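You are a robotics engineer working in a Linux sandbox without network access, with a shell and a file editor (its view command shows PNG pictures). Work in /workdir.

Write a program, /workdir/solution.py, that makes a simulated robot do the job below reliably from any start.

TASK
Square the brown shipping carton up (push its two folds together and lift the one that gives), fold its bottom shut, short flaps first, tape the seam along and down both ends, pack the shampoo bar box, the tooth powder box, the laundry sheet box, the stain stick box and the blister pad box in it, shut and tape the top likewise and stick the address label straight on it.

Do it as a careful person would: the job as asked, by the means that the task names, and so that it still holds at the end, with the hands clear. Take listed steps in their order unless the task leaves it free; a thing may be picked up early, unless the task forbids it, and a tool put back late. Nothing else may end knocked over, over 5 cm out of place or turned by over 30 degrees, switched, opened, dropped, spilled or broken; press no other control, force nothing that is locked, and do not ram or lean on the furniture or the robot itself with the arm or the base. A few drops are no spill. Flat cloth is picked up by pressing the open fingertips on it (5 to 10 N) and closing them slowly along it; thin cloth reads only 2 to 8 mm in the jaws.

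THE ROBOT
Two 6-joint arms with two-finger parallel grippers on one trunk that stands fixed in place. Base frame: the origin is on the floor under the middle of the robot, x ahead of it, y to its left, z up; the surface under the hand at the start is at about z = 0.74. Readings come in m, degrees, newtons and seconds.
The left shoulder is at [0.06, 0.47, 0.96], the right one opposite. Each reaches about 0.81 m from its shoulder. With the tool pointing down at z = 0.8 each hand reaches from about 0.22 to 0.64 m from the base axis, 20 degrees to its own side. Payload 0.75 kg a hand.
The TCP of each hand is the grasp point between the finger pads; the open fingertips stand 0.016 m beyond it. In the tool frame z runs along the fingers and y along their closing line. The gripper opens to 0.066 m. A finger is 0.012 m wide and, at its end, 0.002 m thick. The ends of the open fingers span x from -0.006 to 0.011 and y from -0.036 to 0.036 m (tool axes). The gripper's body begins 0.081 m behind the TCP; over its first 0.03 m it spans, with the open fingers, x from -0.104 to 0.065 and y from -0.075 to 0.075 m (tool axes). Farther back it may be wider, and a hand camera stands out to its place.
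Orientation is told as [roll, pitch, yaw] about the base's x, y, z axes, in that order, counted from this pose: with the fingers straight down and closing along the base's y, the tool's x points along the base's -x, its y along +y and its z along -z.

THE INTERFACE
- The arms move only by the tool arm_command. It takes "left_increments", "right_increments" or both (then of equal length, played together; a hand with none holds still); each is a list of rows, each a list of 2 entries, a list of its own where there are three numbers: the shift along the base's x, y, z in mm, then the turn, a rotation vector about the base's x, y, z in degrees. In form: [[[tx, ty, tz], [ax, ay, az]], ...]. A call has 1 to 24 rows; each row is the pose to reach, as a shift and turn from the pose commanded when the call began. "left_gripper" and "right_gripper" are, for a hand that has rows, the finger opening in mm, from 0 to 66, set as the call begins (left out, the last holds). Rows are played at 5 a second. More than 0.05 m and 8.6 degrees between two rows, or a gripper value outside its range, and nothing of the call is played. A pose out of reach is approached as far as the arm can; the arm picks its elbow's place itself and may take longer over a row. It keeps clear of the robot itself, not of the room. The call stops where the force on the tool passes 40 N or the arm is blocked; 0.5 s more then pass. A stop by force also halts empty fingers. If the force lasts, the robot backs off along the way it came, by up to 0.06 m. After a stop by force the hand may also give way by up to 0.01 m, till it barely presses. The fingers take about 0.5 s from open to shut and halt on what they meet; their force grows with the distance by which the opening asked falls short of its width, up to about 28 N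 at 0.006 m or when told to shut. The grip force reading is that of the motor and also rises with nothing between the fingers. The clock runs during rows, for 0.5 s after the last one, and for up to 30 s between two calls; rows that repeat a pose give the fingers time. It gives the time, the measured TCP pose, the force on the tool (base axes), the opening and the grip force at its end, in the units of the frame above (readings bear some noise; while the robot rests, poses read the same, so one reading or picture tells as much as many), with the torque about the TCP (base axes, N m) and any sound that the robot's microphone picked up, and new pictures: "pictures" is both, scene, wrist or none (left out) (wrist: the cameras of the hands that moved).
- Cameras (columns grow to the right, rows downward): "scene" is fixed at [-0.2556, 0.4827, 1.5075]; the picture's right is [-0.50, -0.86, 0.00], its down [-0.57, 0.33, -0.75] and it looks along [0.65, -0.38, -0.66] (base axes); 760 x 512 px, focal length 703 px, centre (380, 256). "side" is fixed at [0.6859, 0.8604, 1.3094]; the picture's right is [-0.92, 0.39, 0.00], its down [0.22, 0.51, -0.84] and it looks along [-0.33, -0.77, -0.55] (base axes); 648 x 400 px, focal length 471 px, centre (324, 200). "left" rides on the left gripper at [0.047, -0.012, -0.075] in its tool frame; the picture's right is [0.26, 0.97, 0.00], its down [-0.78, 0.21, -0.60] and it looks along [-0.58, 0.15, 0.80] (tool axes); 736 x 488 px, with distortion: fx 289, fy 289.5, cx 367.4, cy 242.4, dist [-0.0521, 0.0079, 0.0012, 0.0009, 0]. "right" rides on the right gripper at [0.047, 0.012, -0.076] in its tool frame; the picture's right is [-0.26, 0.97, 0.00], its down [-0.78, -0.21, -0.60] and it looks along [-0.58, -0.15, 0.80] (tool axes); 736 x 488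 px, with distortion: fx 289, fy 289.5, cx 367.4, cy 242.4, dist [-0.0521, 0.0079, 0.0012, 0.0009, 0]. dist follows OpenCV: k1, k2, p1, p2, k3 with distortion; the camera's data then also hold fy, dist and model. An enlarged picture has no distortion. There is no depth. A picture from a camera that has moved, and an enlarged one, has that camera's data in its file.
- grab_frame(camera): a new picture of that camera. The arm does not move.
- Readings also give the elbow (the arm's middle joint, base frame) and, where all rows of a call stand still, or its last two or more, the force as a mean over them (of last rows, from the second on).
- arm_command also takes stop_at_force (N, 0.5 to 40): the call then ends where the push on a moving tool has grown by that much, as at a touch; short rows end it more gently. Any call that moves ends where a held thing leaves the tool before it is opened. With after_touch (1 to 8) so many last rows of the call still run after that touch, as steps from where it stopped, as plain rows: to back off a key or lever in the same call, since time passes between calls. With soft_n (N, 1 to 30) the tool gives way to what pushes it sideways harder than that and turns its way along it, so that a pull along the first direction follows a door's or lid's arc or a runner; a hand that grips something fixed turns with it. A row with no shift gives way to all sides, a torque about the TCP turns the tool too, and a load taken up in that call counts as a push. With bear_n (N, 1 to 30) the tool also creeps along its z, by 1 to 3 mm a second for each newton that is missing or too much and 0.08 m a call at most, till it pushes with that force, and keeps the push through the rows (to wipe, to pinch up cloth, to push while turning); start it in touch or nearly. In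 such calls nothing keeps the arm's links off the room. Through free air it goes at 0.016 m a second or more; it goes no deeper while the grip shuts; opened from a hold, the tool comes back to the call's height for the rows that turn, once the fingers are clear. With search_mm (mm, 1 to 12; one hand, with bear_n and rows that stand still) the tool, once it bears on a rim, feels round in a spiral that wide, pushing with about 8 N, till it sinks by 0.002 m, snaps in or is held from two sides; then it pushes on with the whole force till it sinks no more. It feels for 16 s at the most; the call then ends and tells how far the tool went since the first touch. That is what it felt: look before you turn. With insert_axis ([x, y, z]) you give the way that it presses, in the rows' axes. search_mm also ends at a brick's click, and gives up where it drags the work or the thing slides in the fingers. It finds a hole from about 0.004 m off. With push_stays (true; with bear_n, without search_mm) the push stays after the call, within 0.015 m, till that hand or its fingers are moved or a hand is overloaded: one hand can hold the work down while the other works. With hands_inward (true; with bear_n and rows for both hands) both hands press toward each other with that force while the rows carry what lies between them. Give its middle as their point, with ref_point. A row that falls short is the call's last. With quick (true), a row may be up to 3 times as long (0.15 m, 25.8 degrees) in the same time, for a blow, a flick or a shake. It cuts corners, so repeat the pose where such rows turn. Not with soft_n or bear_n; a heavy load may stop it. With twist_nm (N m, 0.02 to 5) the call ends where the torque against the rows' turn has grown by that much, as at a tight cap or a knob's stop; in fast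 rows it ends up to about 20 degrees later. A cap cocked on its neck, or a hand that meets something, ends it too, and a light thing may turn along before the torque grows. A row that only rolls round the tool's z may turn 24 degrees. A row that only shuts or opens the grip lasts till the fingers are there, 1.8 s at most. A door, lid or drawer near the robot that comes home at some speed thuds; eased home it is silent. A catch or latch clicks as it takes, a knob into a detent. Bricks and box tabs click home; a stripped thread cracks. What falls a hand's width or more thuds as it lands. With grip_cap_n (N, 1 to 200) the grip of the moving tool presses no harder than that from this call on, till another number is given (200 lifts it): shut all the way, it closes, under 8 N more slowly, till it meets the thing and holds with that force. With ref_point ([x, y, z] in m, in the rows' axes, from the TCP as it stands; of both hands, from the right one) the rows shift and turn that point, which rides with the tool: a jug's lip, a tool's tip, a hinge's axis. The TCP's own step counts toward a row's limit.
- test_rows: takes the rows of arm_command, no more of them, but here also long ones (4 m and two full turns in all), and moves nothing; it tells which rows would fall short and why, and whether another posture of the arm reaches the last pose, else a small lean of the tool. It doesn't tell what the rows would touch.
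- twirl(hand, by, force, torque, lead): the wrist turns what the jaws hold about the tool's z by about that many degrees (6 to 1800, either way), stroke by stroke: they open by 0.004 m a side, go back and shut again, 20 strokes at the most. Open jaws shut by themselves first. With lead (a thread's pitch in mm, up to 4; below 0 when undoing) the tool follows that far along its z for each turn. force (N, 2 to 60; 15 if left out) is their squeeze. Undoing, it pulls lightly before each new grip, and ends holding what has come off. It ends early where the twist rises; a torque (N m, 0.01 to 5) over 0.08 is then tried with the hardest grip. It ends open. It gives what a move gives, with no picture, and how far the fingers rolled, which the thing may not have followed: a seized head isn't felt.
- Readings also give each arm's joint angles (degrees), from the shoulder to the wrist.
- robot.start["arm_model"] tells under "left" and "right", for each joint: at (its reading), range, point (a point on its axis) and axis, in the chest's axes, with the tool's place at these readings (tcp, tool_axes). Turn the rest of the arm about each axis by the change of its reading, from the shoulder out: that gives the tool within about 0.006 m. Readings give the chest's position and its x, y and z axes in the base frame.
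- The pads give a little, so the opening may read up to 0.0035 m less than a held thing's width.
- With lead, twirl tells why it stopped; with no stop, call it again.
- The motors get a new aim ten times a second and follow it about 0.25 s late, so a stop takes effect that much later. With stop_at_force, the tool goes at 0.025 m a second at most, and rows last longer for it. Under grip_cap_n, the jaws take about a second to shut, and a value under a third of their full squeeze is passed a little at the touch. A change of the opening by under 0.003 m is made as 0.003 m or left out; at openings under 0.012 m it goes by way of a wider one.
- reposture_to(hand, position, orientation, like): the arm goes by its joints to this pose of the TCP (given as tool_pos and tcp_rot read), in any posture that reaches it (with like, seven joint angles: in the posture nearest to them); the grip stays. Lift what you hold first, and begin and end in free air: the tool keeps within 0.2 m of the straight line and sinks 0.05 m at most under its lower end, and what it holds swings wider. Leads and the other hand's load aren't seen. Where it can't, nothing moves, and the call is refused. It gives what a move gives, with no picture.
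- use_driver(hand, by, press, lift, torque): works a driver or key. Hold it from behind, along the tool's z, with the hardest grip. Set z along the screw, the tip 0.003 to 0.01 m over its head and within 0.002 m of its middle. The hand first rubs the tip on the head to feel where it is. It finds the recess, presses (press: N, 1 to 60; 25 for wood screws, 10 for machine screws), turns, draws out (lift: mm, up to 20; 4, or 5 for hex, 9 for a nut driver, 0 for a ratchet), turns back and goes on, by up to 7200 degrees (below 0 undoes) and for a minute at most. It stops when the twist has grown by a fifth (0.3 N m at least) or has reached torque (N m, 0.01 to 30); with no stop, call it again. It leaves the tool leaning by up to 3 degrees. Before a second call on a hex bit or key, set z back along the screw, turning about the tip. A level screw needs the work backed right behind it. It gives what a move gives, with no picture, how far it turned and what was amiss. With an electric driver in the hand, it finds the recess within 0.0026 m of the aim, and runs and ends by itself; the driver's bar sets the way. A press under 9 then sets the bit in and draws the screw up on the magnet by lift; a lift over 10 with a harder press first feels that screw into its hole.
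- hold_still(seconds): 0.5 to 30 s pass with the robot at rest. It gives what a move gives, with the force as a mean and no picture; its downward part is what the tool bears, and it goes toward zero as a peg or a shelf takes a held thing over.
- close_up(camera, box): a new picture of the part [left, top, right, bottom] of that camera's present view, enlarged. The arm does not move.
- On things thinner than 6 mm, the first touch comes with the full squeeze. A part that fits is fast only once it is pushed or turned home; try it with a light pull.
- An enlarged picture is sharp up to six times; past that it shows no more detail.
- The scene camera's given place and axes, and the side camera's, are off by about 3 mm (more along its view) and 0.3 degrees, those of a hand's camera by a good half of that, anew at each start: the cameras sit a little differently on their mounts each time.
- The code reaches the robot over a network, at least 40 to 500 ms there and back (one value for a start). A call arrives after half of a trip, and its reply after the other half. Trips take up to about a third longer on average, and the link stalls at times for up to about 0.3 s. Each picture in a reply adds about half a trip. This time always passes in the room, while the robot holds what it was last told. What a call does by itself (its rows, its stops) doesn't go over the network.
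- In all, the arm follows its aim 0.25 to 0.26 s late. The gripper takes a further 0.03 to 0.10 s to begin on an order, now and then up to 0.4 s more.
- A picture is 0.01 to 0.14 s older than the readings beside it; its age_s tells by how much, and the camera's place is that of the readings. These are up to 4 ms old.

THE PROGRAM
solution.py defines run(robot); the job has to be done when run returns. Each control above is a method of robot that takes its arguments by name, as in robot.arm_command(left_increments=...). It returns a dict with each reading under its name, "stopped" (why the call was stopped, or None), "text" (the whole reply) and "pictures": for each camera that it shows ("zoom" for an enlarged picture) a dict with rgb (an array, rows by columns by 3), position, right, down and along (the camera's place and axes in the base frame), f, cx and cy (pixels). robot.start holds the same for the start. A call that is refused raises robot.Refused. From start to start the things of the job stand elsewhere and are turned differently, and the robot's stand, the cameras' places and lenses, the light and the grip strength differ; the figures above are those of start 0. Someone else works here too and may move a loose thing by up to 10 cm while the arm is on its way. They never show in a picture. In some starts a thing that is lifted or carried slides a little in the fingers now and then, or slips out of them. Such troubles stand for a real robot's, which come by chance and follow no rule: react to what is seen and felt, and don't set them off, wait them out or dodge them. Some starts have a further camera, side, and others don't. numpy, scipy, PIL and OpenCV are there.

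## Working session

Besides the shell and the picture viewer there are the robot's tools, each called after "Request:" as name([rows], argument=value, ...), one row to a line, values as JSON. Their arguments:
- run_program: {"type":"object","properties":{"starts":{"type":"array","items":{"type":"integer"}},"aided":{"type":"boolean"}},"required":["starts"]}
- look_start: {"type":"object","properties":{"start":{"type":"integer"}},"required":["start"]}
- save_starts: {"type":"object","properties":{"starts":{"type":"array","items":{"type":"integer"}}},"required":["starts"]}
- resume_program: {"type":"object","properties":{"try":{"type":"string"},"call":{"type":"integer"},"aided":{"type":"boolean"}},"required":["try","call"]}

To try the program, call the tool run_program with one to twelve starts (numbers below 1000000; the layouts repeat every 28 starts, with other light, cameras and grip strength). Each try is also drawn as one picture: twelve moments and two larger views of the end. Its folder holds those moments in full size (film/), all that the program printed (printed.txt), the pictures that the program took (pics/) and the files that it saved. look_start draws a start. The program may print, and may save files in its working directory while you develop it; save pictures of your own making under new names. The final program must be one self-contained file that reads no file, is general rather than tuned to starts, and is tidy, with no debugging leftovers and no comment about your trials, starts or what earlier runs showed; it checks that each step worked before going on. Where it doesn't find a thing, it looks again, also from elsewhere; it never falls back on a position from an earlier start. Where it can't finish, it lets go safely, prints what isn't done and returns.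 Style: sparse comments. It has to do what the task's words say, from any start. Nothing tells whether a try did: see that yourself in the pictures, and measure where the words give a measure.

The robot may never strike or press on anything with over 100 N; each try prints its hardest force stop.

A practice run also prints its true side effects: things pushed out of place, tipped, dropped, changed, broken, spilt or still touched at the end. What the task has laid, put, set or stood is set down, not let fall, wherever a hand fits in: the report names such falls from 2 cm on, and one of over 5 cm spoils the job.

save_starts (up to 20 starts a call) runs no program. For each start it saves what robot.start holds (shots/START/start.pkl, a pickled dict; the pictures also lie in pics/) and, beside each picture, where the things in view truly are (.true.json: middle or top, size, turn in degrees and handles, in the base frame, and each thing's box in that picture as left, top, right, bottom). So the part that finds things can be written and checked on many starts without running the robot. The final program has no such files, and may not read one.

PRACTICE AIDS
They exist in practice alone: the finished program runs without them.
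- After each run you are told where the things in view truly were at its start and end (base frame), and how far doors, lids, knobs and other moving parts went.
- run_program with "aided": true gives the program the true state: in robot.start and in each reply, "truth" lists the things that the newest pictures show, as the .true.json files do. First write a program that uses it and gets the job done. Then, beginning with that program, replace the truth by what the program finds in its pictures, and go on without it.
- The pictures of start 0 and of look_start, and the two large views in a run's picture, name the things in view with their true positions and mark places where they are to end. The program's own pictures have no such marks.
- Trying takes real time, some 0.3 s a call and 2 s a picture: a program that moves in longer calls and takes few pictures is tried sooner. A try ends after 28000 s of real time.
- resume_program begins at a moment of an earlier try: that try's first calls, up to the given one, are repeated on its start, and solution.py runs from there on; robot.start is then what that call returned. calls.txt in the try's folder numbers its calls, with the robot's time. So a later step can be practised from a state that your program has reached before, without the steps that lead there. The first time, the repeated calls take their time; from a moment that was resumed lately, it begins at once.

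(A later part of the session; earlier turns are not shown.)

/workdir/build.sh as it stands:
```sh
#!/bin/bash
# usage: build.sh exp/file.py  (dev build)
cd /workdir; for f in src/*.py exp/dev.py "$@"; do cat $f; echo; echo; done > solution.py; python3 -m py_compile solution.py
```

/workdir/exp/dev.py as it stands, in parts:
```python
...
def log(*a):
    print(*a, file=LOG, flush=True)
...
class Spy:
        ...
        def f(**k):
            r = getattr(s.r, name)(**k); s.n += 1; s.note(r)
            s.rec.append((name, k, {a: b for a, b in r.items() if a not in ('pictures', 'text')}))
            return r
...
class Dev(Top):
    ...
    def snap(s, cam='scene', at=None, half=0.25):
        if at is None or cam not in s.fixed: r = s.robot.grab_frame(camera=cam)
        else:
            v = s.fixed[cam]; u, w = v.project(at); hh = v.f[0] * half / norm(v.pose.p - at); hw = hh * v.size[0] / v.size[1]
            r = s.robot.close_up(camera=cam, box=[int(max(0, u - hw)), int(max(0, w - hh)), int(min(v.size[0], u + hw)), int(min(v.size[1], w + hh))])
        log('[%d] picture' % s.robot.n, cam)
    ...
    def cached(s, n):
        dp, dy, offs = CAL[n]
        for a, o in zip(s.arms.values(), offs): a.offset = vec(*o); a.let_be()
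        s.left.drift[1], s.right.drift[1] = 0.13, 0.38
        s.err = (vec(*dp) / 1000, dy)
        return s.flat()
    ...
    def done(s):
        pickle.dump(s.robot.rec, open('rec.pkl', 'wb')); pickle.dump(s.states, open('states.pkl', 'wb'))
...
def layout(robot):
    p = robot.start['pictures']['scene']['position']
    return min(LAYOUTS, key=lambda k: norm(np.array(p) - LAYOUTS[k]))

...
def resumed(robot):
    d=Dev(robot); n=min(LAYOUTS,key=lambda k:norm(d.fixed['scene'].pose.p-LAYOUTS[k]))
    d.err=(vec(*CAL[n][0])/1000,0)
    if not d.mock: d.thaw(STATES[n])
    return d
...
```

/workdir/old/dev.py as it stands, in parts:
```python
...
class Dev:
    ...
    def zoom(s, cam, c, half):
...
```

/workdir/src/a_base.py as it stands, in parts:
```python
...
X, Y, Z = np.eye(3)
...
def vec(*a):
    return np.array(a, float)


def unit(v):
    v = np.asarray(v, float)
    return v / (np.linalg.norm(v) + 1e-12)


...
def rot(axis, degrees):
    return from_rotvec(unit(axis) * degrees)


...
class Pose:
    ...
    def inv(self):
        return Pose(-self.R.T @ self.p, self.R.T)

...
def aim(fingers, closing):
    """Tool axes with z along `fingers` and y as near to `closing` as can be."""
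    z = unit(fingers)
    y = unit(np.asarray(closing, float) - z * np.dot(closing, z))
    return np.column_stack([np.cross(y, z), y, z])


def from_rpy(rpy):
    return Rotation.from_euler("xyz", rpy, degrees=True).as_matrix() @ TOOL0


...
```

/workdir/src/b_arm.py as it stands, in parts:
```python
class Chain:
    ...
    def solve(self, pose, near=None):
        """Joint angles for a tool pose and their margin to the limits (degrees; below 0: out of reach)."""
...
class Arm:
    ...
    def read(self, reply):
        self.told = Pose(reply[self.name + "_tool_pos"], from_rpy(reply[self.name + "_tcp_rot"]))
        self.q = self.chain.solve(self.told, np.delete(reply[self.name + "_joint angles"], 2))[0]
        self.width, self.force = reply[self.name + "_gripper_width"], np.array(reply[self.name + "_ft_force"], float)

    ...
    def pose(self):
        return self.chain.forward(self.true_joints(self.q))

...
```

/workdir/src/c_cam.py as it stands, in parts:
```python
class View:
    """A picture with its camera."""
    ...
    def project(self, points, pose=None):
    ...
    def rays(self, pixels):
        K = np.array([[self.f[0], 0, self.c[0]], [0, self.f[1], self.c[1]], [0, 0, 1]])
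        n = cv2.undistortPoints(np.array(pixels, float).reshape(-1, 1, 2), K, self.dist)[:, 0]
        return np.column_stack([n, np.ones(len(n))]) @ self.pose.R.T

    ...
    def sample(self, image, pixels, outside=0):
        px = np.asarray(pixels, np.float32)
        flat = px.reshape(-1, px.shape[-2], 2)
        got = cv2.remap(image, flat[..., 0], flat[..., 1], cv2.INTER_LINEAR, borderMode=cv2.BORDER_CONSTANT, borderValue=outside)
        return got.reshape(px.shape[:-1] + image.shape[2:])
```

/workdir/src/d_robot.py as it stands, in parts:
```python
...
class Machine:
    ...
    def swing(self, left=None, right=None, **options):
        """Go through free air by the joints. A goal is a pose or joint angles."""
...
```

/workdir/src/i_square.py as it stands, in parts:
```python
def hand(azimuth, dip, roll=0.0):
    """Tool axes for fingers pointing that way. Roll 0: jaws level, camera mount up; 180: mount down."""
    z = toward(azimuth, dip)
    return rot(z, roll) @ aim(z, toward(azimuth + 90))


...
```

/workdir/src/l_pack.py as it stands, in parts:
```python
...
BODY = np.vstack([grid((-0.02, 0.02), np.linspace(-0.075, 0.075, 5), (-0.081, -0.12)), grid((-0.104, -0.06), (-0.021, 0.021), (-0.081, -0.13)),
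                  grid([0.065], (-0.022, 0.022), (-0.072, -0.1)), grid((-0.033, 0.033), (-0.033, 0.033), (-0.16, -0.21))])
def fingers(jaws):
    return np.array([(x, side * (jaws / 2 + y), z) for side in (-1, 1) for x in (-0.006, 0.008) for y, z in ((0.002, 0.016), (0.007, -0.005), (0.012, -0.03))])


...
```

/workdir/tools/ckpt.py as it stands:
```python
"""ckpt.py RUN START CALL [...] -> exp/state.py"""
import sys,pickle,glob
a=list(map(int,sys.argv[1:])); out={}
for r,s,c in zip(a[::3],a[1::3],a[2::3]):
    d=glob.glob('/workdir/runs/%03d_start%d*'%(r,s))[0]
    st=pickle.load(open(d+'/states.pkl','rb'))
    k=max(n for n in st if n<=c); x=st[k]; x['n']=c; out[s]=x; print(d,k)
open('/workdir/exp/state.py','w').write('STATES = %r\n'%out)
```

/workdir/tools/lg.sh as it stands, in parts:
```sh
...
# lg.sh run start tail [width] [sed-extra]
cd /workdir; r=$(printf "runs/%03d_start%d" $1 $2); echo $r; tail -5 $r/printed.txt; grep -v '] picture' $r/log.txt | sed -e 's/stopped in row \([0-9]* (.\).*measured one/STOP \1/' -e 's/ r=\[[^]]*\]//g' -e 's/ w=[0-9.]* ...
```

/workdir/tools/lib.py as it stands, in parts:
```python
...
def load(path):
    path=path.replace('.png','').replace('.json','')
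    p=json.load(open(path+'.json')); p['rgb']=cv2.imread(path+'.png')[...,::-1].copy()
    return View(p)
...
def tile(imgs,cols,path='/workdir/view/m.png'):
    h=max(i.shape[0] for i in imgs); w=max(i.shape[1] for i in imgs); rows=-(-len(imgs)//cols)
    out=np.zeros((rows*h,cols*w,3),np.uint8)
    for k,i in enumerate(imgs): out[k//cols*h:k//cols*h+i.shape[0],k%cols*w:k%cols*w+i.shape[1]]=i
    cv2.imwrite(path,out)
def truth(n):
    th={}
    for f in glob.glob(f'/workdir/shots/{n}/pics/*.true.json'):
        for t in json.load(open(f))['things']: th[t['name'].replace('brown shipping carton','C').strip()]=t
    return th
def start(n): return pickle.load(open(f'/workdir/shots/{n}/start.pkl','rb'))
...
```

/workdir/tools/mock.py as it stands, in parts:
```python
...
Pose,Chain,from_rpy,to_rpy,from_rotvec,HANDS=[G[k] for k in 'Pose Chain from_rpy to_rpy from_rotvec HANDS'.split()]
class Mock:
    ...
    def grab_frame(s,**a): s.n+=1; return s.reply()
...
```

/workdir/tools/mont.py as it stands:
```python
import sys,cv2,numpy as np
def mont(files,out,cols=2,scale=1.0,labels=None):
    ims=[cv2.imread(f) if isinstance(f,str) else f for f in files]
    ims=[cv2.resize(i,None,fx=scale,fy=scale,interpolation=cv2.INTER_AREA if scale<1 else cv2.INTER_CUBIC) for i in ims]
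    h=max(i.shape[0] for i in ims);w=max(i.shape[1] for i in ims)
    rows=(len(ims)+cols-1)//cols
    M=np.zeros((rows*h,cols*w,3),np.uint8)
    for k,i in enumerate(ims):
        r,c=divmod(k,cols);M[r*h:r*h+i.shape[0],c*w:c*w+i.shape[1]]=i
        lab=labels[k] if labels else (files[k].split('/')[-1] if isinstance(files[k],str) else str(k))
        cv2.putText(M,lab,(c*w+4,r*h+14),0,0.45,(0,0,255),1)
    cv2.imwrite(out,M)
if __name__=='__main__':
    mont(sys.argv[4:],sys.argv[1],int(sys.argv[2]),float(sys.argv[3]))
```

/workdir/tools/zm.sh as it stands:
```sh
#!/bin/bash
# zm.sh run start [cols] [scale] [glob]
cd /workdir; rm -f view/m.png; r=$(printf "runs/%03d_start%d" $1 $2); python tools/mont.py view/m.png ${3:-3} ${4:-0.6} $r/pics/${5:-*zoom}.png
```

```bash
cd /workdir && sed -e 's/ r=\[[^]]*\]//g; s/ q=\[[^]]*\]//g; s/ rt=[0-9]*//; s/[bflr]bf=[0-9.]* //g; s/lw=[0-9.]* //; s/  */ /g' runs/054_start9/log.txt | grep -E "shut|lifted|mouth|\] in|set|open|out |^boxes|STOP|stop|\|\|" | cut -c1-190; tail -5 runs/054_start9/printed.txt; tools/zm.sh 54 9 3 0.55 '*_left'
```

```text
boxes sh[370, 373, 757]/2/0 to[506, 353, 758]/-22/0 la[594, 463, 755]/4/0 st[541, 558, 756]/10/0 bl[728, 305, 753]/-5/0
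[229] shut t=367.6 | l [381 372 764] d=[-1.5 -1.5 -1.2] F=[0 2 5] w=49.3 # ltf=1.4 rtf=1.4 C=[305 24 792]/90/90
[230] lifted t=369.9 | l [394 374 979] d=[-0.6 -0.0 -1.2] F=[0 -1 -5] w=49.3 # ltf=1.4 rtf=1.4 C=[305 24 792]/90/90
[232] mouth t=375.4 | l [416 -13 865] d=[-1.9 -0.1 0.4] F=[0 -1 3] w=49.3 # ltf=1.4 rtf=1.4 C=[305 24 792]/90/90
[233] in t=377.1 | l [419 -13 820] d=[-1.4 -0.7 -0.1] F=[-1 0 2] w=49.3 # ltf=1.4 rtf=1.4 C=[305 24 792]/90/90
[235] set t=379.6 | l [419 -12 778] d=[-1.6 0.7 -1.5] F=[0 1 2] w=49.3 # ltf=1.4 rtf=1.4 C=[305 24 792]/90/90
[236] open t=380.8 | l [419 -12 779] d=[-1.2 0.3 -1.2] F=[0 0 2] w=63.4 # ltf=1.4 rtf=1.4 C=[305 24 792]/90/90
[237] out t=383.5 | l [417 -13 981] d=[-1.1 -0.9 0.7] F=[1 -2 -4] w=63.4 # ltf=1.4 rtf=1.4 C=[305 24 792]/90/90
boxes sh[41, 37, -28]/0/0
boxes sh[425, -20, 764]/-89/0 to[506, 353, 758]/-22/0 la[594, 463, 755]/4/0 st[541, 558, 756]/10/0 bl[728, 305, 753]/-5/0
[246] shut t=394.2 | l [504 353 770] d=[2.0 -1.9 2.1] F=[-3 0 4] w=44.2 # ltf=1.4 rtf=1.4 C=[305 24 792]/90/90
[247] lifted t=396.4 | l [487 363 981] d=[1.0 0.5 1.5] F=[0 -1 -6] w=44.2 # ltf=1.4 rtf=1.4 C=[305 24 792]/90/90
[249] mouth t=401.6 | l [360 -28 866] d=[-0.5 1.0 0.6] F=[1 -1 3] w=44.2 # ltf=1.4 rtf=1.4 C=[305 24 792]/90/90
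[250] in t=403.2 | l [358 -29 822] d=[0.8 0.1 0.2] F=[2 0 2] w=44.2 # ltf=1.4 rtf=1.4 C=[305 24 792]/90/90
[253] set t=406.8 | l [359 -31 784] d=[1.4 -1.7 2.9] F=[-5 6 2] w=44.2 # ltf=1.4 rtf=1.4 C=[305 24 792]/90/90
[254] open t=408.1 | l [358 -32 784] d=[0.8 -2.7 3.0] F=[-8 9 3] w=58.0 # ltf=1.4 rtf=1.4 C=[310 21 792]/90/90
[255] out t=410.6 | l [360 -25 983] d=[-0.6 -1.0 3.3] F=[1 -3 -5] w=58.3 # ltf=1.4 rtf=1.4 C=[309 21 792]/90/90
boxes sh[44, 45, -29]/0/0 to[59, -35, -28]/-2/0
boxes sh[433, -24, 764]/-89/0 to[353, -38, 765]/87/0 la[594, 463, 755]/4/0 st[541, 558, 756]/10/0 bl[728, 305, 753]/-5/0
[265] shut t=422.1 | l [714 309 766] d=[-0.8 -0.5 -1.8] F=[-7 2 3] w=50.3 # ltf=1.4 rtf=1.4 C=[309 21 792]/90/90
[266] lifted t=424.0 | l [690 318 899] d=[0.4 -0.1 -0.9] F=[12 -2 -3] w=50.3 # ltf=1.4 rtf=1.4 C=[309 21 792]/90/90
[270] set t=430.3 | l [463 331 768] d=[0.2 -0.8 -0.0] F=[-4 1 4] w=50.3 # ltf=1.4 rtf=1.4 C=[309 21 792]/90/90
[271] open t=431.6 | l [463 330 768] d=[0.6 -1.7 0.2] F=[-5 1 5] w=65.7 # ltf=1.4 rtf=1.4 C=[309 21 792]/90/90
boxes sh[433, -24, 764]/-89/0 to[353, -38, 765]/87/0 la[594, 463, 755]/4/0 st[541, 558, 756]/10/0 bl[476, 324, 753]/-18/0
[280] shut t=443.5 | l [489 319 759] d=[-2.1 0.1 -2.7] F=[-4 1 2] w=46.9 # ltf=1.4 rtf=1.4 C=[309 21 792]/90/90
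[281] lifted t=446.0 | l [493 318 981] d=[-0.3 -1.0 1.5] F=[1 -1 -4] w=46.9 # ltf=1.4 rtf=1.4 C=[309 21 792]/90/90
[283] mouth t=450.9 | l [423 63 865] d=[-0.9 -2.0 0.1] F=[0 -2 3] w=46.9 # ltf=1.4 rtf=1.4 C=[309 21 792]/90/90
[284] in t=452.6 | l [425 65 815] d=[-2.1 -0.7 -0.9] F=[1 -1 3] w=46.9 # ltf=1.4 rtf=1.4 C=[309 21 792]/90/90
[287] set t=455.9 | l [428 67 775] d=[0.9 2.0 -0.5] F=[-3 2 2] w=46.9 # ltf=1.4 rtf=1.4 C=[309 21 792]/90/90
[288] open t=457.2 | l [429 67 775] d=[2.0 1.9 -1.2] F=[2 -3 5] w=60.7 # ltf=1.4 rtf=1.4 C=[309 21 792]/90/90
[289] out t=459.9 | l [424 63 985] d=[-0.3 -2.4 4.5] F=[0 0 -4] w=61.1 # ltf=1.4 rtf=1.4 C=[309 21 792]/90/90
boxes sh[42, 41, -28]/0/0 to[56, -39, -27]/-2/0 bl[-62, 41, -33]/0/0
boxes sh[433, -24, 764]/-89/0 to[353, -38, 765]/87/0 la[594, 463, 755]/4/0 st[541, 558, 756]/10/0 bl[434, 80, 760]/-89/0
[299] shut t=472.3 | l [559 557 759] d=[-0.6 -4.1 -3.1] F=[-3 0 3] w=33.4 # ltf=1.4 rtf=1.4 C=[309 21 792]/90/90
[300] lifted t=474.8 | l [561 560 980] d=[1.8 -1.9 0.1] F=[2 1 -6] w=33.3 # ltf=1.4 rtf=1.4 C=[309 21 792]/90/90
[302] mouth t=480.5 | l [359 59 864] d=[-2.4 0.4 -1.3] F=[-2 2 1] w=33.3 # ltf=1.4 rtf=1.4 C=[309 21 792]/90/90
[303] in t=482.2 | l [358 58 813] d=[-1.0 0.1 -1.1] F=[1 0 2] w=33.3 # ltf=1.4 rtf=1.4 C=[309 21 792]/90/90
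[305] set t=484.7 | l [356 59 774] d=[-2.3 0.5 -0.3] F=[0 0 2] w=33.3 # ltf=1.4 rtf=1.4 C=[309 21 792]/90/90
[306] open t=486.0 | l [357 58 773] d=[-2.0 0.1 -1.0] F=[-2 4 2] w=47.4 # ltf=1.4 rtf=1.4 C=[309 21 792]/90/90
[307] out t=488.8 | l [361 57 982] d=[-0.6 -1.1 1.9] F=[1 -1 -5] w=47.3 # ltf=1.4 rtf=1.4 C=[309 21 792]/90/90
boxes sh[42, 41, -28]/0/0 to[56, -39, -27]/-2/0 st[-55, -44, -29]/1/0 bl[-62, 41, -33]/0/0
boxes sh[433, -24, 764]/-89/0 to[353, -38, 765]/87/0 la[594, 463, 755]/4/0 st[349, 73, 763]/-89/0 bl[434, 80, 760]/-89/0
[317] shut t=500.8 | l [596 461 762] d=[2.0 -2.2 -0.6] F=[-6 0 1] w=51.2 # ltf=1.4 rtf=1.4 C=[309 21 792]/90/90
[318] lifted t=503.0 | l [585 459 980] d=[0.0 -3.8 0.5] F=[2 1 -4] w=51.2 # ltf=1.4 rtf=1.4 C=[309 21 792]/90/90
[320] mouth t=508.6 | l [397 16 865] d=[-4.1 -3.0 0.1] F=[1 -1 3] w=51.2 # ltf=1.4 rtf=1.4 C=[309 21 792]/90/90
[321] in t=509.8 | l [397 16 845] d=[-4.2 -3.2 -0.1] F=[0 -2 2] w=51.2 # ltf=1.4 rtf=1.4 C=[309 21 792]/90/90
[324] set t=513.2 | l [404 21 804] d=[2.6 1.9 -0.4] F=[0 1 2] w=51.2 # ltf=1.4 rtf=1.4 C=[309 21 792]/90/90
[325] open t=514.5 | l [404 19 805] d=[2.9 0.6 -0.2] F=[1 -2 2] w=65.3 # ltf=1.4 rtf=1.4 C=[309 21 792]/90/90
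[326] out t=516.7 | l [404 21 980] d=[3.0 2.4 0.4] F=[1 -1 -5] w=65.3 # ltf=1.4 rtf=1.4 C=[309 21 792]/90/90
boxes sh[41, 42, -28]/0/4 to[57, -38, -27]/-2/0 la[-3, 13, 3]/23/2 st[-54, -43, -30]/1/0 bl[-62, 42, -32]/0/0
```

View /workdir/view/m.png

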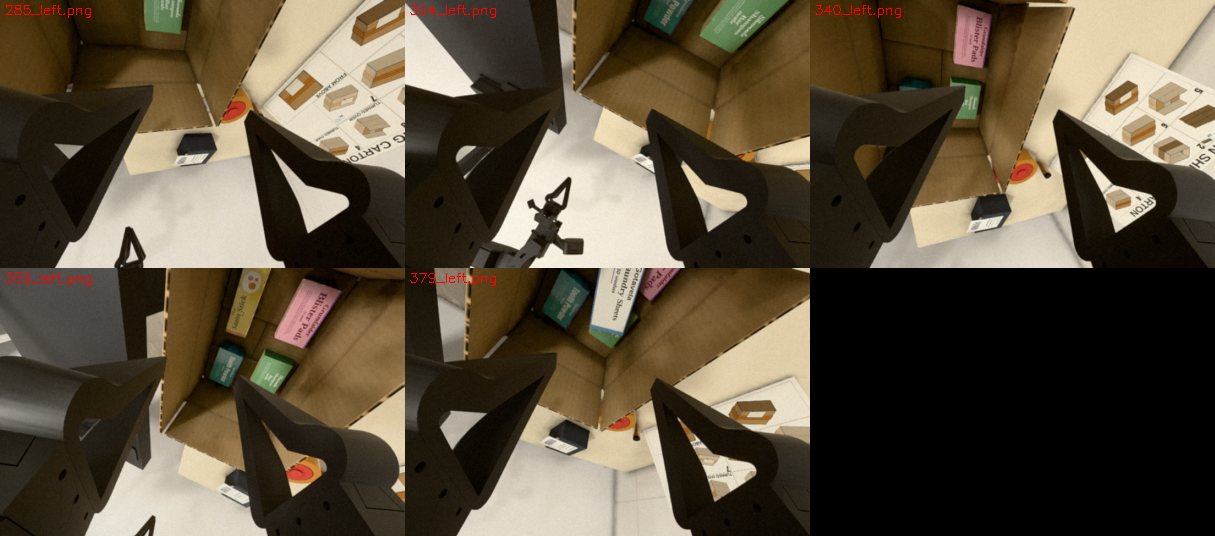

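```bash
cd /workdir && python - <<'E'
exec(open('/workdir/tools/lib.py').read())
import collections
c=collections.Counter(k for n in range(28) for k in truth(n)); print([k for k in c if 'C ' not in k])
print(truth(0)['address label']); print(truth(9)['address label'])
import pickle
r=pickle.load(open('runs/049_start9/rec.pkl','rb')); print([x[2].get('heard') for x in r])
E
cat > exp/e30.py <<'E'
def run(robot):
    d=resumed(robot); L,Rt=d.left,d.right
    try:
        d.robot.grab_frame(camera='scene'); t=d.truth['address label']; p=np.array(t['centre']); log(t)
        d.snap('scene',p,0.09); d.snap('side',p,0.09)
        for dip,back,up in((10,0.14,0.03),(60,0.10,0.16)):
            d.swing(right=Pose(p-back*X+up*Z,hand(0,dip,180)),grip={'right':66}); d.robot.grab_frame(camera='right'); log(d.truth['address label'])
        d.swing(Pose([0.5,0.08,1.03],hand(-10,25,180))); d.robot.grab_frame(camera='left')
    finally: d.done()
E
python tools/ckpt.py 54 9 331; tail -2 runs/054_start9/log.txt | cut -c1-50; ./build.sh exp/state.py exp/e30.py && python tools/mock.py 9
```

```text
['C', 'shampoo bar box', 'tooth powder box', 'laundry sheet box', 'stain stick box', 'blister pad box', 'address label', 'red tape gun', 'label feeder']
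{'name': 'address label', 'centre': [0.521, -0.453, 0.815], 'size': [0.076, 0.114, 0.0], 'yaw': -78.0, 'tilt': 0, 'foot_top_z': [0.814, 0.816]}
{'name': 'address label', 'centre': [0.538, -0.456, 0.815], 'size': [0.076, 0.114, 0.0], 'yaw': -97.0, 'tilt': 0, 'foot_top_z': [0.814, 0.816]}
[None, None, None, None, None, None, 'rip', 'rip', 'rip', 'rip', 'rip', 'rip', 'rip', None, None, None, None, None, None, None, 'snap', None, None, None, 'rip', 'rip', 'rip', 'rip', 'rip', None]
/workdir/runs/054_start9 328
[328] picture scene
[328]  t=516.7 rt=659  | l [404 21 980] d=[3.0 2.4
call 5 row 4 right ['limit 0 q=[   6.   36.  160. -175.   96.    2.]']
call 8 row 0 right ['limit -1 q=[   3.  -12.  123.   -2.   37. -176.]']
start 9 calls 12 t 20
```

```bash
cd /workdir && cat > exp/e30.py <<'E'
def run(robot):
    d=resumed(robot); L,Rt=d.left,d.right
    try:
        d.robot.grab_frame(camera='scene'); t=d.truth['address label']; p=np.array(t['centre']); log(t); log(d.truth.get('label feeder'))
        d.snap('scene',p,0.09); d.snap('side',p,0.09)
        d.swing(right=Pose(p-0.09*X+0.07*Z,hand(0,90)),grip={'right':66}); d.robot.grab_frame(camera='right'); log(d.truth['address label'],d.truth.get('label feeder'))
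        d.swing(Pose([0.52,0.12,1.0],hand(-10,70))); d.robot.grab_frame(camera='left')
    finally: d.done()
E
python tools/ckpt.py 54 9 328; ./build.sh exp/state.py exp/e30.py && python tools/mock.py 9; python - <<'E'
exec(open('/workdir/tools/lib.py').read())
for n in range(28):
    th=truth(n); f=th.get('label feeder'); l=th.get('address label')
    if f and l:
        P=Pose(l['centre'],rot(Z,l['yaw'])); print(n,l['centre'],l['yaw'],f['size'],f['yaw'],np.round(1000*(P.inv()@np.array(f['centre']))))
E
```

```text
/workdir/runs/054_start9 328
start 9 calls 7 t 6
23 [0.431, -0.468, 0.815] -82.0 [0.12, 0.118, 0.075] -82.0 [ -0.  26. -38.]
24 [0.513, -0.48, 0.815] -90.0 [0.12, 0.118, 0.075] -90.0 [  0.  26. -38.]
```

Request:
resume_program(try="054_start9", call=328, aided=true)

```text
start 9: the program ran to its end; ended at 525 s after 9 calls; force stops 1, the hardest at 50 N; side effects: wj goods was dropped, not set down; stain stick box was let fall 6 cm into its place; picture: runs/055_start9/film.png
truly, at the start (base frame, m): brown shipping carton middle [0.447, 0.091, 0.742], turned -94.0 degrees; shampoo bar box middle [0.374, 0.376, 0.757], turned -178.0 degrees; brown shipping carton inside top [0.402, 0.095, 0.828], turned -94.0 degrees; tooth powder box middle [0.51, 0.356, 0.758], turned -23.0 degrees; laundry sheet box middle [0.598, 0.466, 0.755], turned 5.0 degrees; stain stick box middle [0.545, 0.561, 0.756], turned -170.0 degrees; blister pad box middle [0.732, 0.308, 0.753], turned -6.0 degrees; address label middle [0.538, -0.456, 0.815], turned -97.0 degrees; brown shipping carton back bottom flap middle [0.34, -0.071, 0.752], turned to 0.0 degrees (shut 90.0, open 0.0); brown shipping carton right bottom flap middle [0.341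, -0.106, 0.745], turned to -0.0 degrees (shut 90.0, open 0.0); brown shipping carton front bottom flap middle [0.353, 0.098, 0.742], turned to 0.0 degrees (shut 90.0, open 0.0); brown shipping carton back wall middle [0.434, -0.078, 0.752], turned to 178.0 degrees (shut 90.0, open 0.0); brown shipping carton left bottom flap middle [0.36, 0.133, 0.749], turned to 0.0 degrees (shut 90.0, open 0.0); brown shipping carton left wall middle [0.449, 0.126, 0.749], turned to 2.0 degrees (shut 90.0, open 0.0); brown shipping carton back top flap middle [0.527, -0.085, 0.752], turned to 0.0 degrees (shut 90.0, open 0.0); brown shipping carton front top flap middle [0.54, 0.084, 0.742], turned to 0.0 degrees (shut 90.0, open 0.0)
truly, at the end (base frame, m): brown shipping carton middle [0.321, 0.027, 0.792], turned 93.0 degrees; shampoo bar box middle [0.447, -0.009, 0.764], turned -87.0 degrees; tooth powder box middle [0.37, -0.028, 0.765], turned -89.0 degrees; laundry sheet box middle [0.598, 0.466, 0.755], turned 5.0 degrees; address label middle [0.538, -0.456, 0.815], turned -97.0 degrees; label feeder middle [0.563, -0.46, 0.777], turned -97.0 degrees; brown shipping carton back top flap middle [0.495, 0.036, 0.886], turned to -1.0 degrees (shut 90.0, open 0.0); brown shipping carton right top flap middle [0.402, 0.152, 0.882], turned to 1.4 degrees (shut 90.0, open 0.0); red tape gun middle [0.582, -0.243, 0.769], turned 12.0 degrees; brown shipping carton back wall middle [0.494, 0.036, 0.792], turned to 90.3 degrees (shut 90.0, open 0.0); brown shipping carton front top flap middle [0.321, 0.027, 0.886], turned to 0.5 degrees (shut 90.0, open 0.0); brown shipping carton left top flap middle [0.413, -0.089, 0.882], turned to 1.4 degrees (shut 90.0, open 0.0); brown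 shipping carton right wall middle [0.402, 0.153, 0.792], turned to 89.7 degrees (shut 90.0, open 0.0); brown shipping carton back bottom flap middle [0.451, 0.034, 0.742], turned to 90.0 degrees (shut 90.0, open 0.0); brown shipping carton left wall middle [0.413, -0.09, 0.792], turned to 89.7 degrees (shut 90.0, open 0.0); brown shipping carton left bottom flap middle [0.411, -0.047, 0.745], turned to 89.7 degrees (shut 90.0, open 0.0)
truly, parts that move: brown shipping carton back bottom flap turns from 90 (shut) to 0 (open) degrees: 0 at the start, 0 to 90.2 on the way, 90 at the end; brown shipping carton right bottom flap turns from 90 (shut) to 0 (open) degrees: -0 at the start, -0 to 89.7 on the way, 89.7 at the end; brown shipping carton front bottom flap turns from 90 (shut) to 0 (open) degrees: 0 at the start, 0 to 90 on the way, 90 at the end; brown shipping carton back wall turns from 90 (shut) to 0 (open) degrees: 178 at the start, 90.3 to 178 on the way, 90.3 at the end; brown shipping carton left bottom flap turns from 90 (shut) to 0 (open) degrees: 0 at the start, 0 to 89.9 on the way, 89.7 at the end; brown shipping carton left wall turns from 90 (shut) to 0 (open) degrees: 2 at the start, 2 to 89.7 on the way, 89.7 at the end; brown shipping carton back top flap turns from 90 (shut) to 0 (open) degrees: 0 at the start, -1 to 0.3 on the way, -1 at the end; brown shipping carton front top flap turns from 90 (shut) to 0 (open) degrees: 0 at the start, 0 to 2.1 on the way, 0.5 at the end
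```

```bash
cd /workdir && grep -E "label" runs/055_start9/log.txt | cut -c1-400; ls runs/055_start9/pics | tail -12; python tools/mont.py view/m.png 2 0.9 $(ls runs/055_start9/pics/*.png | tail -4)
```

```text
{'name': 'address label', 'centre': [0.538, -0.456, 0.815], 'size': [0.076, 0.114, 0.0], 'yaw': -97.0, 'tilt': 0, 'foot_top_z': [0.814, 0.816]}
{'name': 'label feeder', 'centre': [0.563, -0.46, 0.777], 'size': [0.12, 0.118, 0.075], 'yaw': -97.0, 'tilt': 0, 'foot_top_z': [0.74, 0.815]}
{'name': 'address label', 'centre': [0.538, -0.456, 0.815], 'size': [0.076, 0.114, 0.0], 'yaw': -97.0, 'tilt': 0, 'foot_top_z': [0.814, 0.816]} {'name': 'label feeder', 'centre': [0.563, -0.46, 0.777], 'size': [0.12, 0.118, 0.075], 'yaw': -97.0, 'tilt': 0, 'foot_top_z': [0.74, 0.815]}
385_side.json
385_side.png
386_scene.json
386_scene.png
387_zoom.json
387_zoom.png
388_zoom.json
388_zoom.png
390_right.json
390_right.png
392_left.json
392_left.png
```

View /workdir/view/m.png

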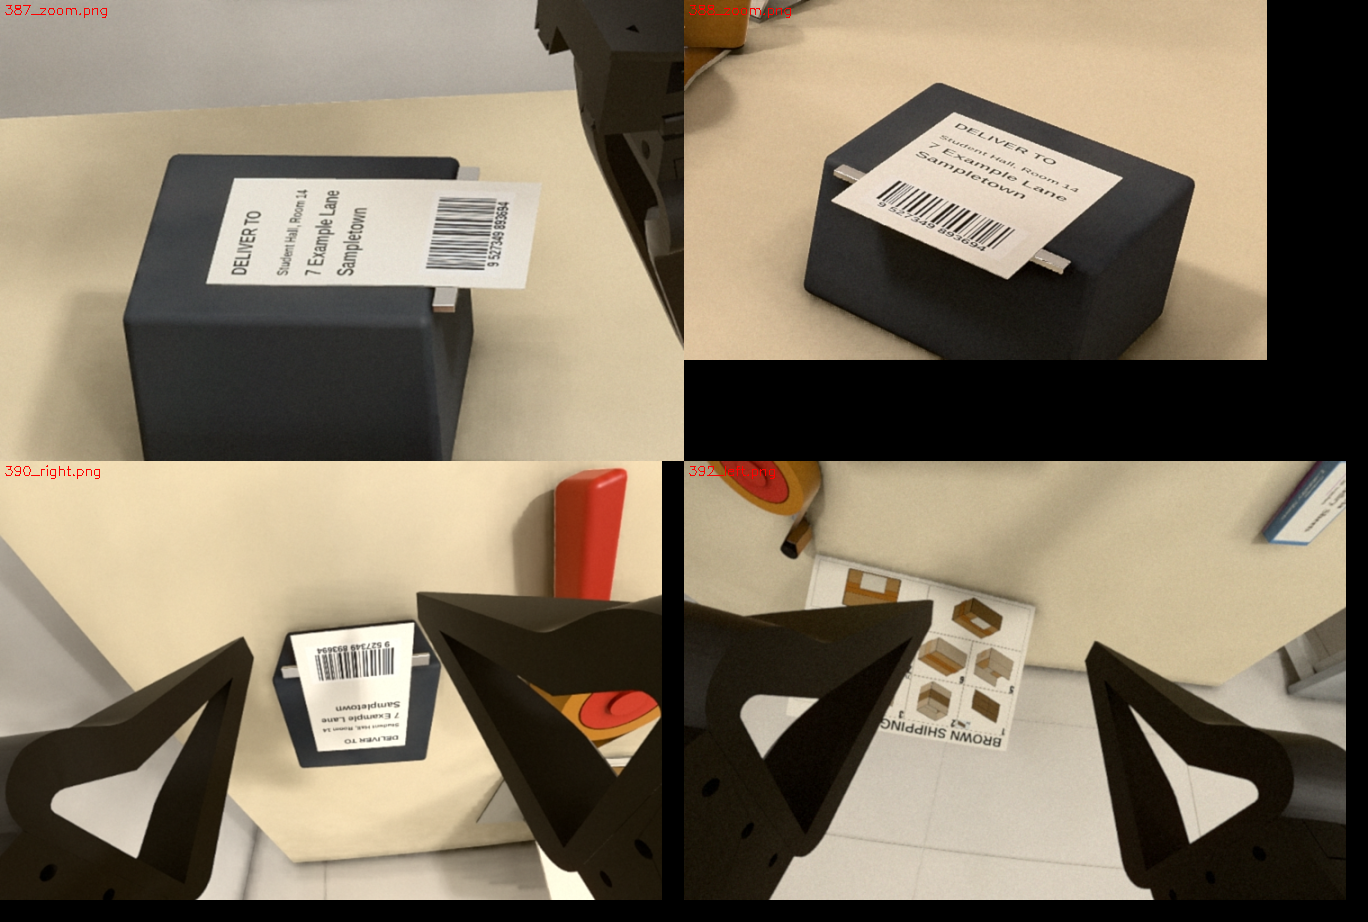

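```bash
cd /workdir && grep -n -i "stop" runs/055_start9/calls.txt | cut -c1-300 | head; sed -n '330,336p' runs/055_start9/calls.txt | cut -c1-200; grep -c . runs/055_start9/calls.txt; ls runs/055_start9/pics/*left.png; python tools/mont.py view/m.png 3 0.55 $(ls runs/055_start9/pics/*_left.png | tail -6)
```

```text
330 519.6 s grab_frame
331 519.9 s grab_frame
332 520.1 s close_up
333 520.3 s close_up
334 522.2 s arm_command
335 522.4 s grab_frame
336 524.9 s arm_command
337
runs/055_start9/pics/392_left.png
```

View /workdir/view/m.png

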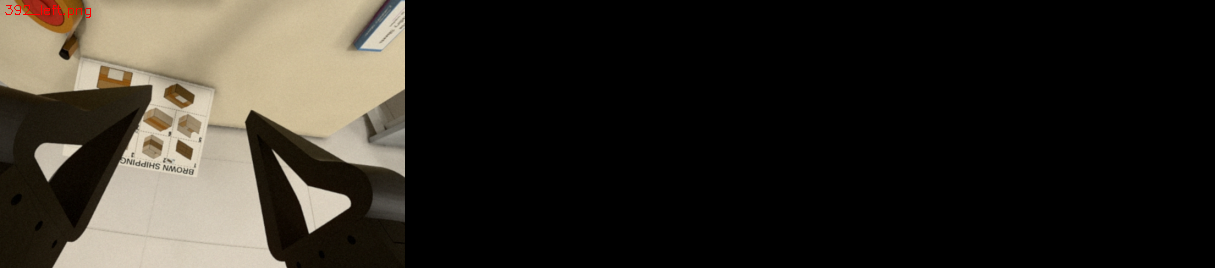

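```bash
cd /workdir && paste <(cut -d' ' -f1,2,4 runs/054_start9/calls.txt) <(cut -d' ' -f2 runs/055_start9/calls.txt) | awk '{d=$4-$2; if (d-p>0.25||p-d>0.25) print $0, d; p=d}' | head -20; sed -e 's/ rt=[0-9]*//; s/[bflr]bf=[0-9.]* //g; s/lw=[0-9.]* //; s/  */ /g' runs/054_start9/log.txt | grep -E "^\[30[0-7]\]" | cut -c1-200
```

```text
317 500.8 arm_command	502.7 1.9
	519.4 0
[300] lifted t=474.8 | l [561 560 980] d=[1.8 -1.9 0.1] r=[0.3 0.2 -0.2] F=[2 1 -6] w=33.3 q=[-9 33 58 -4 90 -1] # ltf=1.4 rtf=1.4 C=[309 21 792]/90/90
[301] t=478.4 | l [360 56 980] d=[-1.2 -1.9 -0.4] r=[0.4 0.2 -0.3] F=[-10 10 -3] w=33.3 q=[47 40 47 17 101 -44] # ltf=1.4 rtf=1.4 C=[309 21 792]/90/90
[302] mouth t=480.5 | l [359 59 864] d=[-2.4 0.4 -1.3] r=[0.3 0.2 -0.1] F=[-2 2 1] w=33.3 q=[49 48 55 11 91 -44] # ltf=1.4 rtf=1.4 C=[309 21 792]/90/90
[303] in t=482.2 | l [358 58 813] d=[-1.0 0.1 -1.1] r=[0.0 0.2 -0.0] F=[1 0 2] w=33.3 q=[49 51 59 11 84 -46] # ltf=1.4 rtf=1.4 C=[309 21 792]/90/90
[304] t=483.5 | l [357 59 785] d=[-1.5 0.4 -1.2] r=[0.3 0.2 0.3] F=[0 1 3] w=33.3 q=[49 54 60 12 81 -46] # ltf=1.4 rtf=1.4 C=[309 21 792]/90/90
[305] set t=484.7 | l [356 59 774] d=[-2.3 0.5 -0.3] r=[0.2 0.2 0.2] F=[0 0 2] w=33.3 q=[49 55 60 12 80 -47] # ltf=1.4 rtf=1.4 C=[309 21 792]/90/90
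[306] open t=486.0 | l [357 58 773] d=[-2.0 0.1 -1.0] r=[0.1 0.2 -0.2] F=[-2 4 2] w=47.4 q=[49 55 60 12 80 -47] # ltf=1.4 rtf=1.4 C=[309 21 792]/90/90
[307] out t=488.8 | l [361 57 982] d=[-0.6 -1.1 1.9] r=[-0.2 -0.1 -0.0] F=[1 -1 -5] w=47.3 q=[47 39 48 17 100 -44] # ltf=1.4 rtf=1.4 C=[309 21 792]/90/90
```

View /workdir/runs/055_start9/film.png

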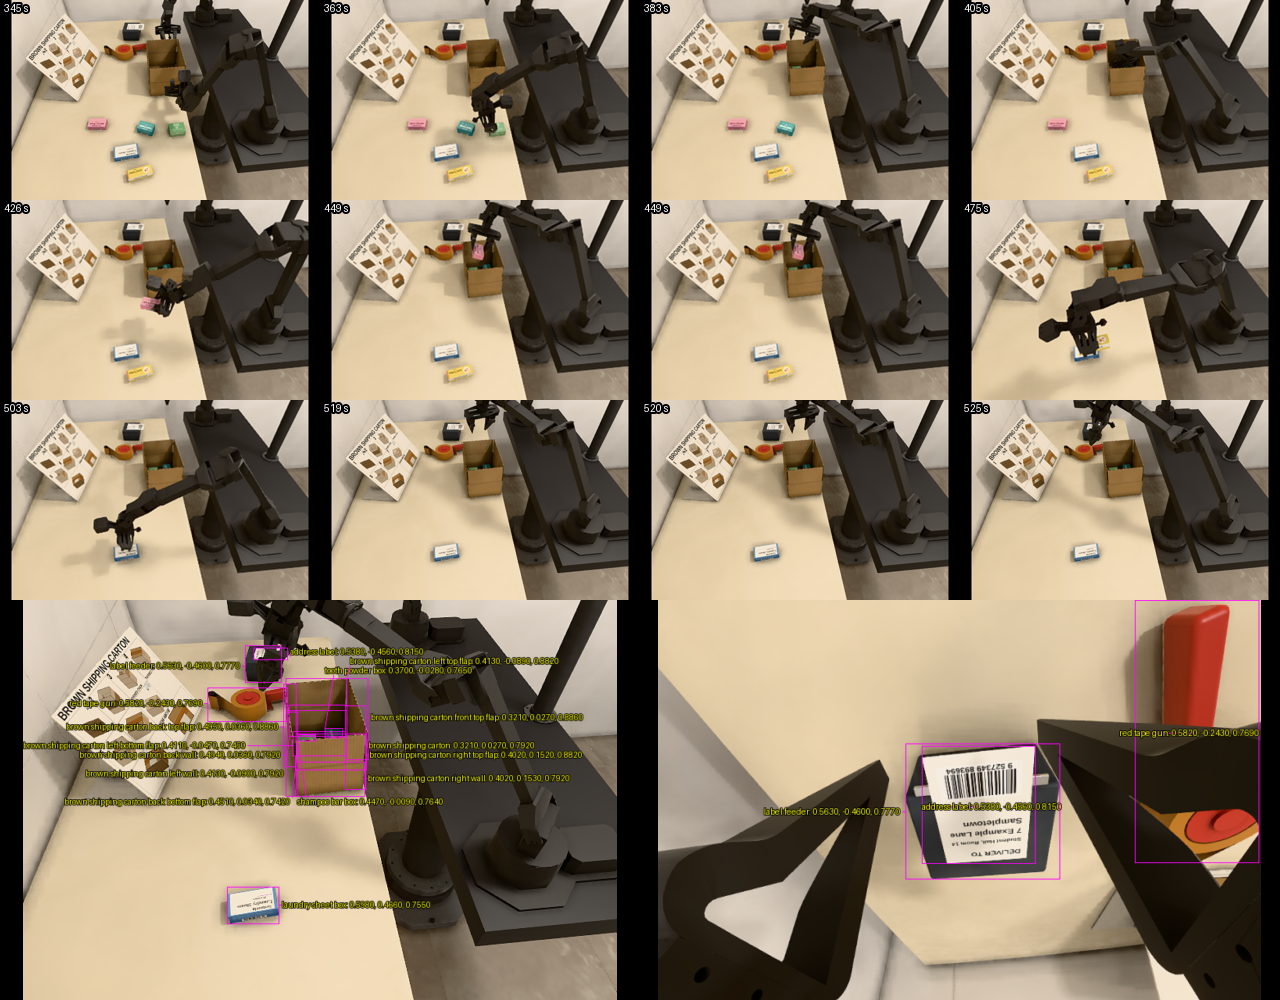

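```bash
cd /workdir && python - <<'E'
exec(open('/workdir/tools/lib.py').read())
s=start(9); v=View(s['pictures']['left']); T=Pose(s['left_tool_pos'],from_rpy(s['left_tcp_rot']))
v.pose=T.inv()@v.pose; ims=[]
for x in(0.008,):
    Yg,Zg=np.meshgrid(np.arange(-0.09,0.09,0.00025),np.arange(0.03,-0.08,-0.00025))
    im=v.sample(np.ascontiguousarray(v.rgb),v.project(np.dstack([0*Yg+x,Yg,Zg])))[...,::-1].copy(); im=(255*(im/255.)**0.6).astype(np.uint8)
    for k in range(0,720,40): cv2.line(im,(k,0),(k,440),(0,0,255) if k==360 else (255,150,0),1)
    for k in range(0,440,40): cv2.line(im,(0,k),(720,k),(0,0,255) if k==120 else (255,150,0),1)
    ims.append(im)
v=load('runs/053_start9/pics/249_zoom'); ims.append(cv2.resize(v.rgb[...,::-1],None,fx=.85,fy=.85))
tile(ims,2)
E
```

```text
(no output)
```

View /workdir/view/m.png

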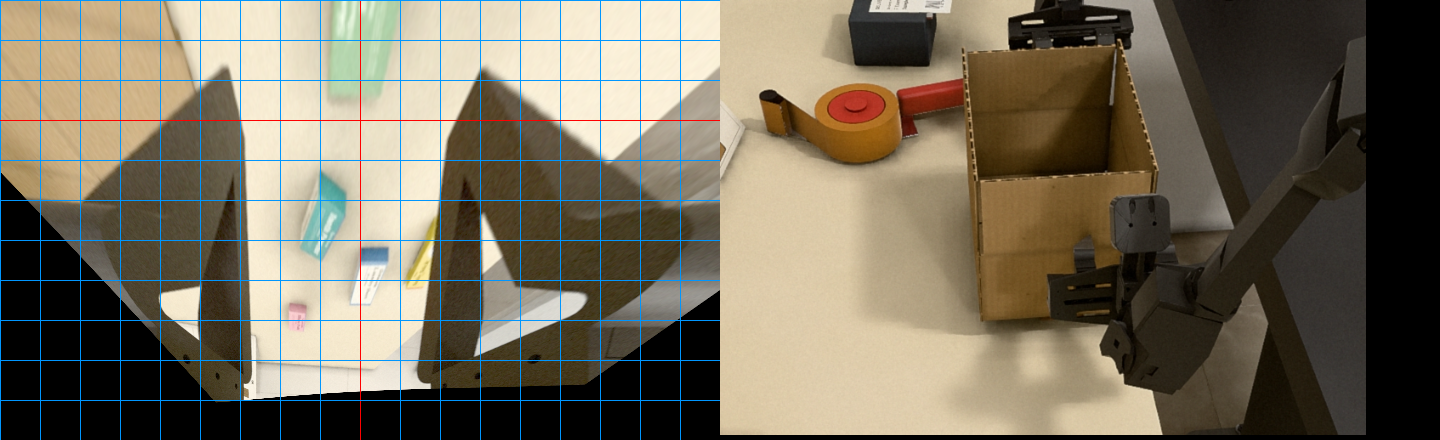

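```bash
cd /workdir && cat > exp/e31.py <<'E'
def run(robot):
    d=Dev(robot); L,Rt=d.left,d.right
    try:
        n=layout(robot); d.cached(n); out=[]
        v=d.fixed['scene']; p=vec(0.42,0.22,0.97); look=unit(p+0.08*Z-v.pose.p); f=unit(-Z-look*(-Z@look))
        for closing in(np.cross(f,look),look):
            R=aim(f,closing)
            if L.chain.solve(Pose(p,R))[1]<20: R=aim(f,-closing)
            d.swing(Pose(p,R),grip={'left':50},rest=2); d.snap('scene',p-0.09*f,0.14); out.append((L.pose.p,L.pose.R))
        pickle.dump(out,open('poses.pkl','wb'))
    finally: d.done()
E
./build.sh exp/e31.py && python tools/mock.py 9
```

```text
start 9 calls 5 t 13
```

Request:
run_program(starts=[9], aided=true)

```text
start 9: the program ran to its end; ended at 14 s after 5 calls; force stops 0; side effects: none; picture: runs/056_start9/film.png
truly, at the start (base frame, m): brown shipping carton middle [0.447, 0.091, 0.742], turned -94.0 degrees; shampoo bar box middle [0.374, 0.376, 0.757], turned -178.0 degrees; brown shipping carton inside top [0.402, 0.095, 0.828], turned -94.0 degrees; tooth powder box middle [0.51, 0.356, 0.758], turned -23.0 degrees; laundry sheet box middle [0.598, 0.466, 0.755], turned 5.0 degrees; stain stick box middle [0.545, 0.561, 0.756], turned -170.0 degrees; blister pad box middle [0.732, 0.308, 0.753], turned -6.0 degrees; address label middle [0.538, -0.456, 0.815], turned -97.0 degrees; brown shipping carton back bottom flap middle [0.34, -0.071, 0.752], turned to 0.0 degrees (shut 90.0, open 0.0); brown shipping carton right bottom flap middle [0.341, -0.106, 0.745], turned to -0.0 degrees (shut 90.0, open 0.0); brown shipping carton front bottom flap middle [0.353, 0.098, 0.742], turned to 0.0 degrees (shut 90.0,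 open 0.0); brown shipping carton back wall middle [0.434, -0.078, 0.752], turned to 178.0 degrees (shut 90.0, open 0.0); brown shipping carton left bottom flap middle [0.36, 0.133, 0.749], turned to 0.0 degrees (shut 90.0, open 0.0); brown shipping carton left wall middle [0.449, 0.126, 0.749], turned to 2.0 degrees (shut 90.0, open 0.0); brown shipping carton back top flap middle [0.527, -0.085, 0.752], turned to 0.0 degrees (shut 90.0, open 0.0); brown shipping carton front top flap middle [0.54, 0.084, 0.742], turned to 0.0 degrees (shut 90.0, open 0.0)
truly, at the end (base frame, m): brown shipping carton middle [0.447, 0.091, 0.742], turned -94.0 degrees; shampoo bar box middle [0.374, 0.376, 0.757], turned -178.0 degrees; brown shipping carton inside top [0.402, 0.095, 0.828], turned -94.0 degrees; tooth powder box middle [0.51, 0.356, 0.758], turned -23.0 degrees; laundry sheet box middle [0.598, 0.466, 0.755], turned 5.0 degrees; stain stick box middle [0.545, 0.561, 0.756], turned -170.0 degrees; blister pad box middle [0.732, 0.308, 0.753], turned -6.0 degrees; address label middle [0.538, -0.456, 0.815], turned -97.0 degrees; brown shipping carton left wall middle [0.449, 0.126, 0.749], turned to 2.0 degrees (shut 90.0, open 0.0); brown shipping carton left bottom flap middle [0.36, 0.133, 0.749], turned to 0.0 degrees (shut 90.0, open 0.0); brown shipping carton front bottom flap middle [0.353, 0.098, 0.742], turned to 0.0 degrees (shut 90.0, open 0.0); brown shipping carton left top flap middle [0.539, 0.119, 0.749], turned to 0.0 degrees (shut 90.0, open 0.0); brown shipping carton back bottom flap middle [0.34, -0.071, 0.752], turned to 0.0 degrees (shut 90.0, open 0.0); brown shipping carton right bottom flap middle [0.341, -0.106, 0.745], turned to -0.0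 degrees (shut 90.0, open 0.0); brown shipping carton front top flap middle [0.54, 0.084, 0.742], turned to 0.0 degrees (shut 90.0, open 0.0); brown shipping carton back wall middle [0.434, -0.078, 0.752], turned to 178.0 degrees (shut 90.0, open 0.0)
truly, parts that move: brown shipping carton back bottom flap turns from 90 (shut) to 0 (open) degrees: 0 at the start, 0 to 0 on the way, 0 at the end; brown shipping carton right bottom flap turns from 90 (shut) to 0 (open) degrees: -0 at the start, -0 to -0 on the way, -0 at the end; brown shipping carton front bottom flap turns from 90 (shut) to 0 (open) degrees: 0 at the start, 0 to 0 on the way, 0 at the end; brown shipping carton back wall turns from 90 (shut) to 0 (open) degrees: 178 at the start, 178 to 178 on the way, 178 at the end; brown shipping carton left bottom flap turns from 90 (shut) to 0 (open) degrees: 0 at the start, 0 to 0 on the way, 0 at the end; brown shipping carton left wall turns from 90 (shut) to 0 (open) degrees: 2 at the start, 2 to 2 on the way, 2 at the end; brown shipping carton back top flap turns from 90 (shut) to 0 (open) degrees: 0 at the start, 0 to 0 on the way, 0 at the end; brown shipping carton front top flap turns from 90 (shut) to 0 (open) degrees: 0 at the start, 0 to 0 on the way, 0 at the end
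```

```bash
cd /workdir && python - <<'E'
exec(open('/workdir/tools/lib.py').read())
P=pickle.load(open('runs/056_start9/poses.pkl','rb')); ims=[]
for f,(p,R),ax in zip(sorted(glob.glob('runs/056_start9/pics/*zoom.png')),P,(1,0)):
    v=load(f); v.pose=Pose(p,R).inv()@v.pose; print(v.pose.p)
    A,Zg=np.meshgrid(np.arange(-0.12,0.12,0.0004),np.arange(-0.24,0.04,0.0004)); Q=np.dstack([0*A,0*A,Zg]); Q[...,ax]=A
    im=v.sample(np.ascontiguousarray(v.rgb),v.project(Q))[...,::-1].copy(); im=(255*(im/255.)**0.6).astype(np.uint8)
    for k in range(0,600,50): cv2.line(im,(k,0),(k,700),(0,0,255) if k==300 else (255,150,0),1)
    for k in range(0,700,50): cv2.line(im,(0,k),(600,k),(0,0,255) if k==600 else (255,150,0),1)
    for q in v.project(np.vstack([BODY,fingers(0.05)])):
        r=v.rays([q])[0]; w=v.pose.p+r*(-v.pose.p[1-ax]/r[1-ax]); cv2.circle(im,(int((w[ax]+0.12)/0.0004),int((w[2]+0.24)/0.0004)),3,(0,255,0),-1)
    ims.append(im)
tile(ims,2)
E
```

```text
[-0.88 -0.01 -0.07]
[ 0.01 -0.88 -0.07]
```

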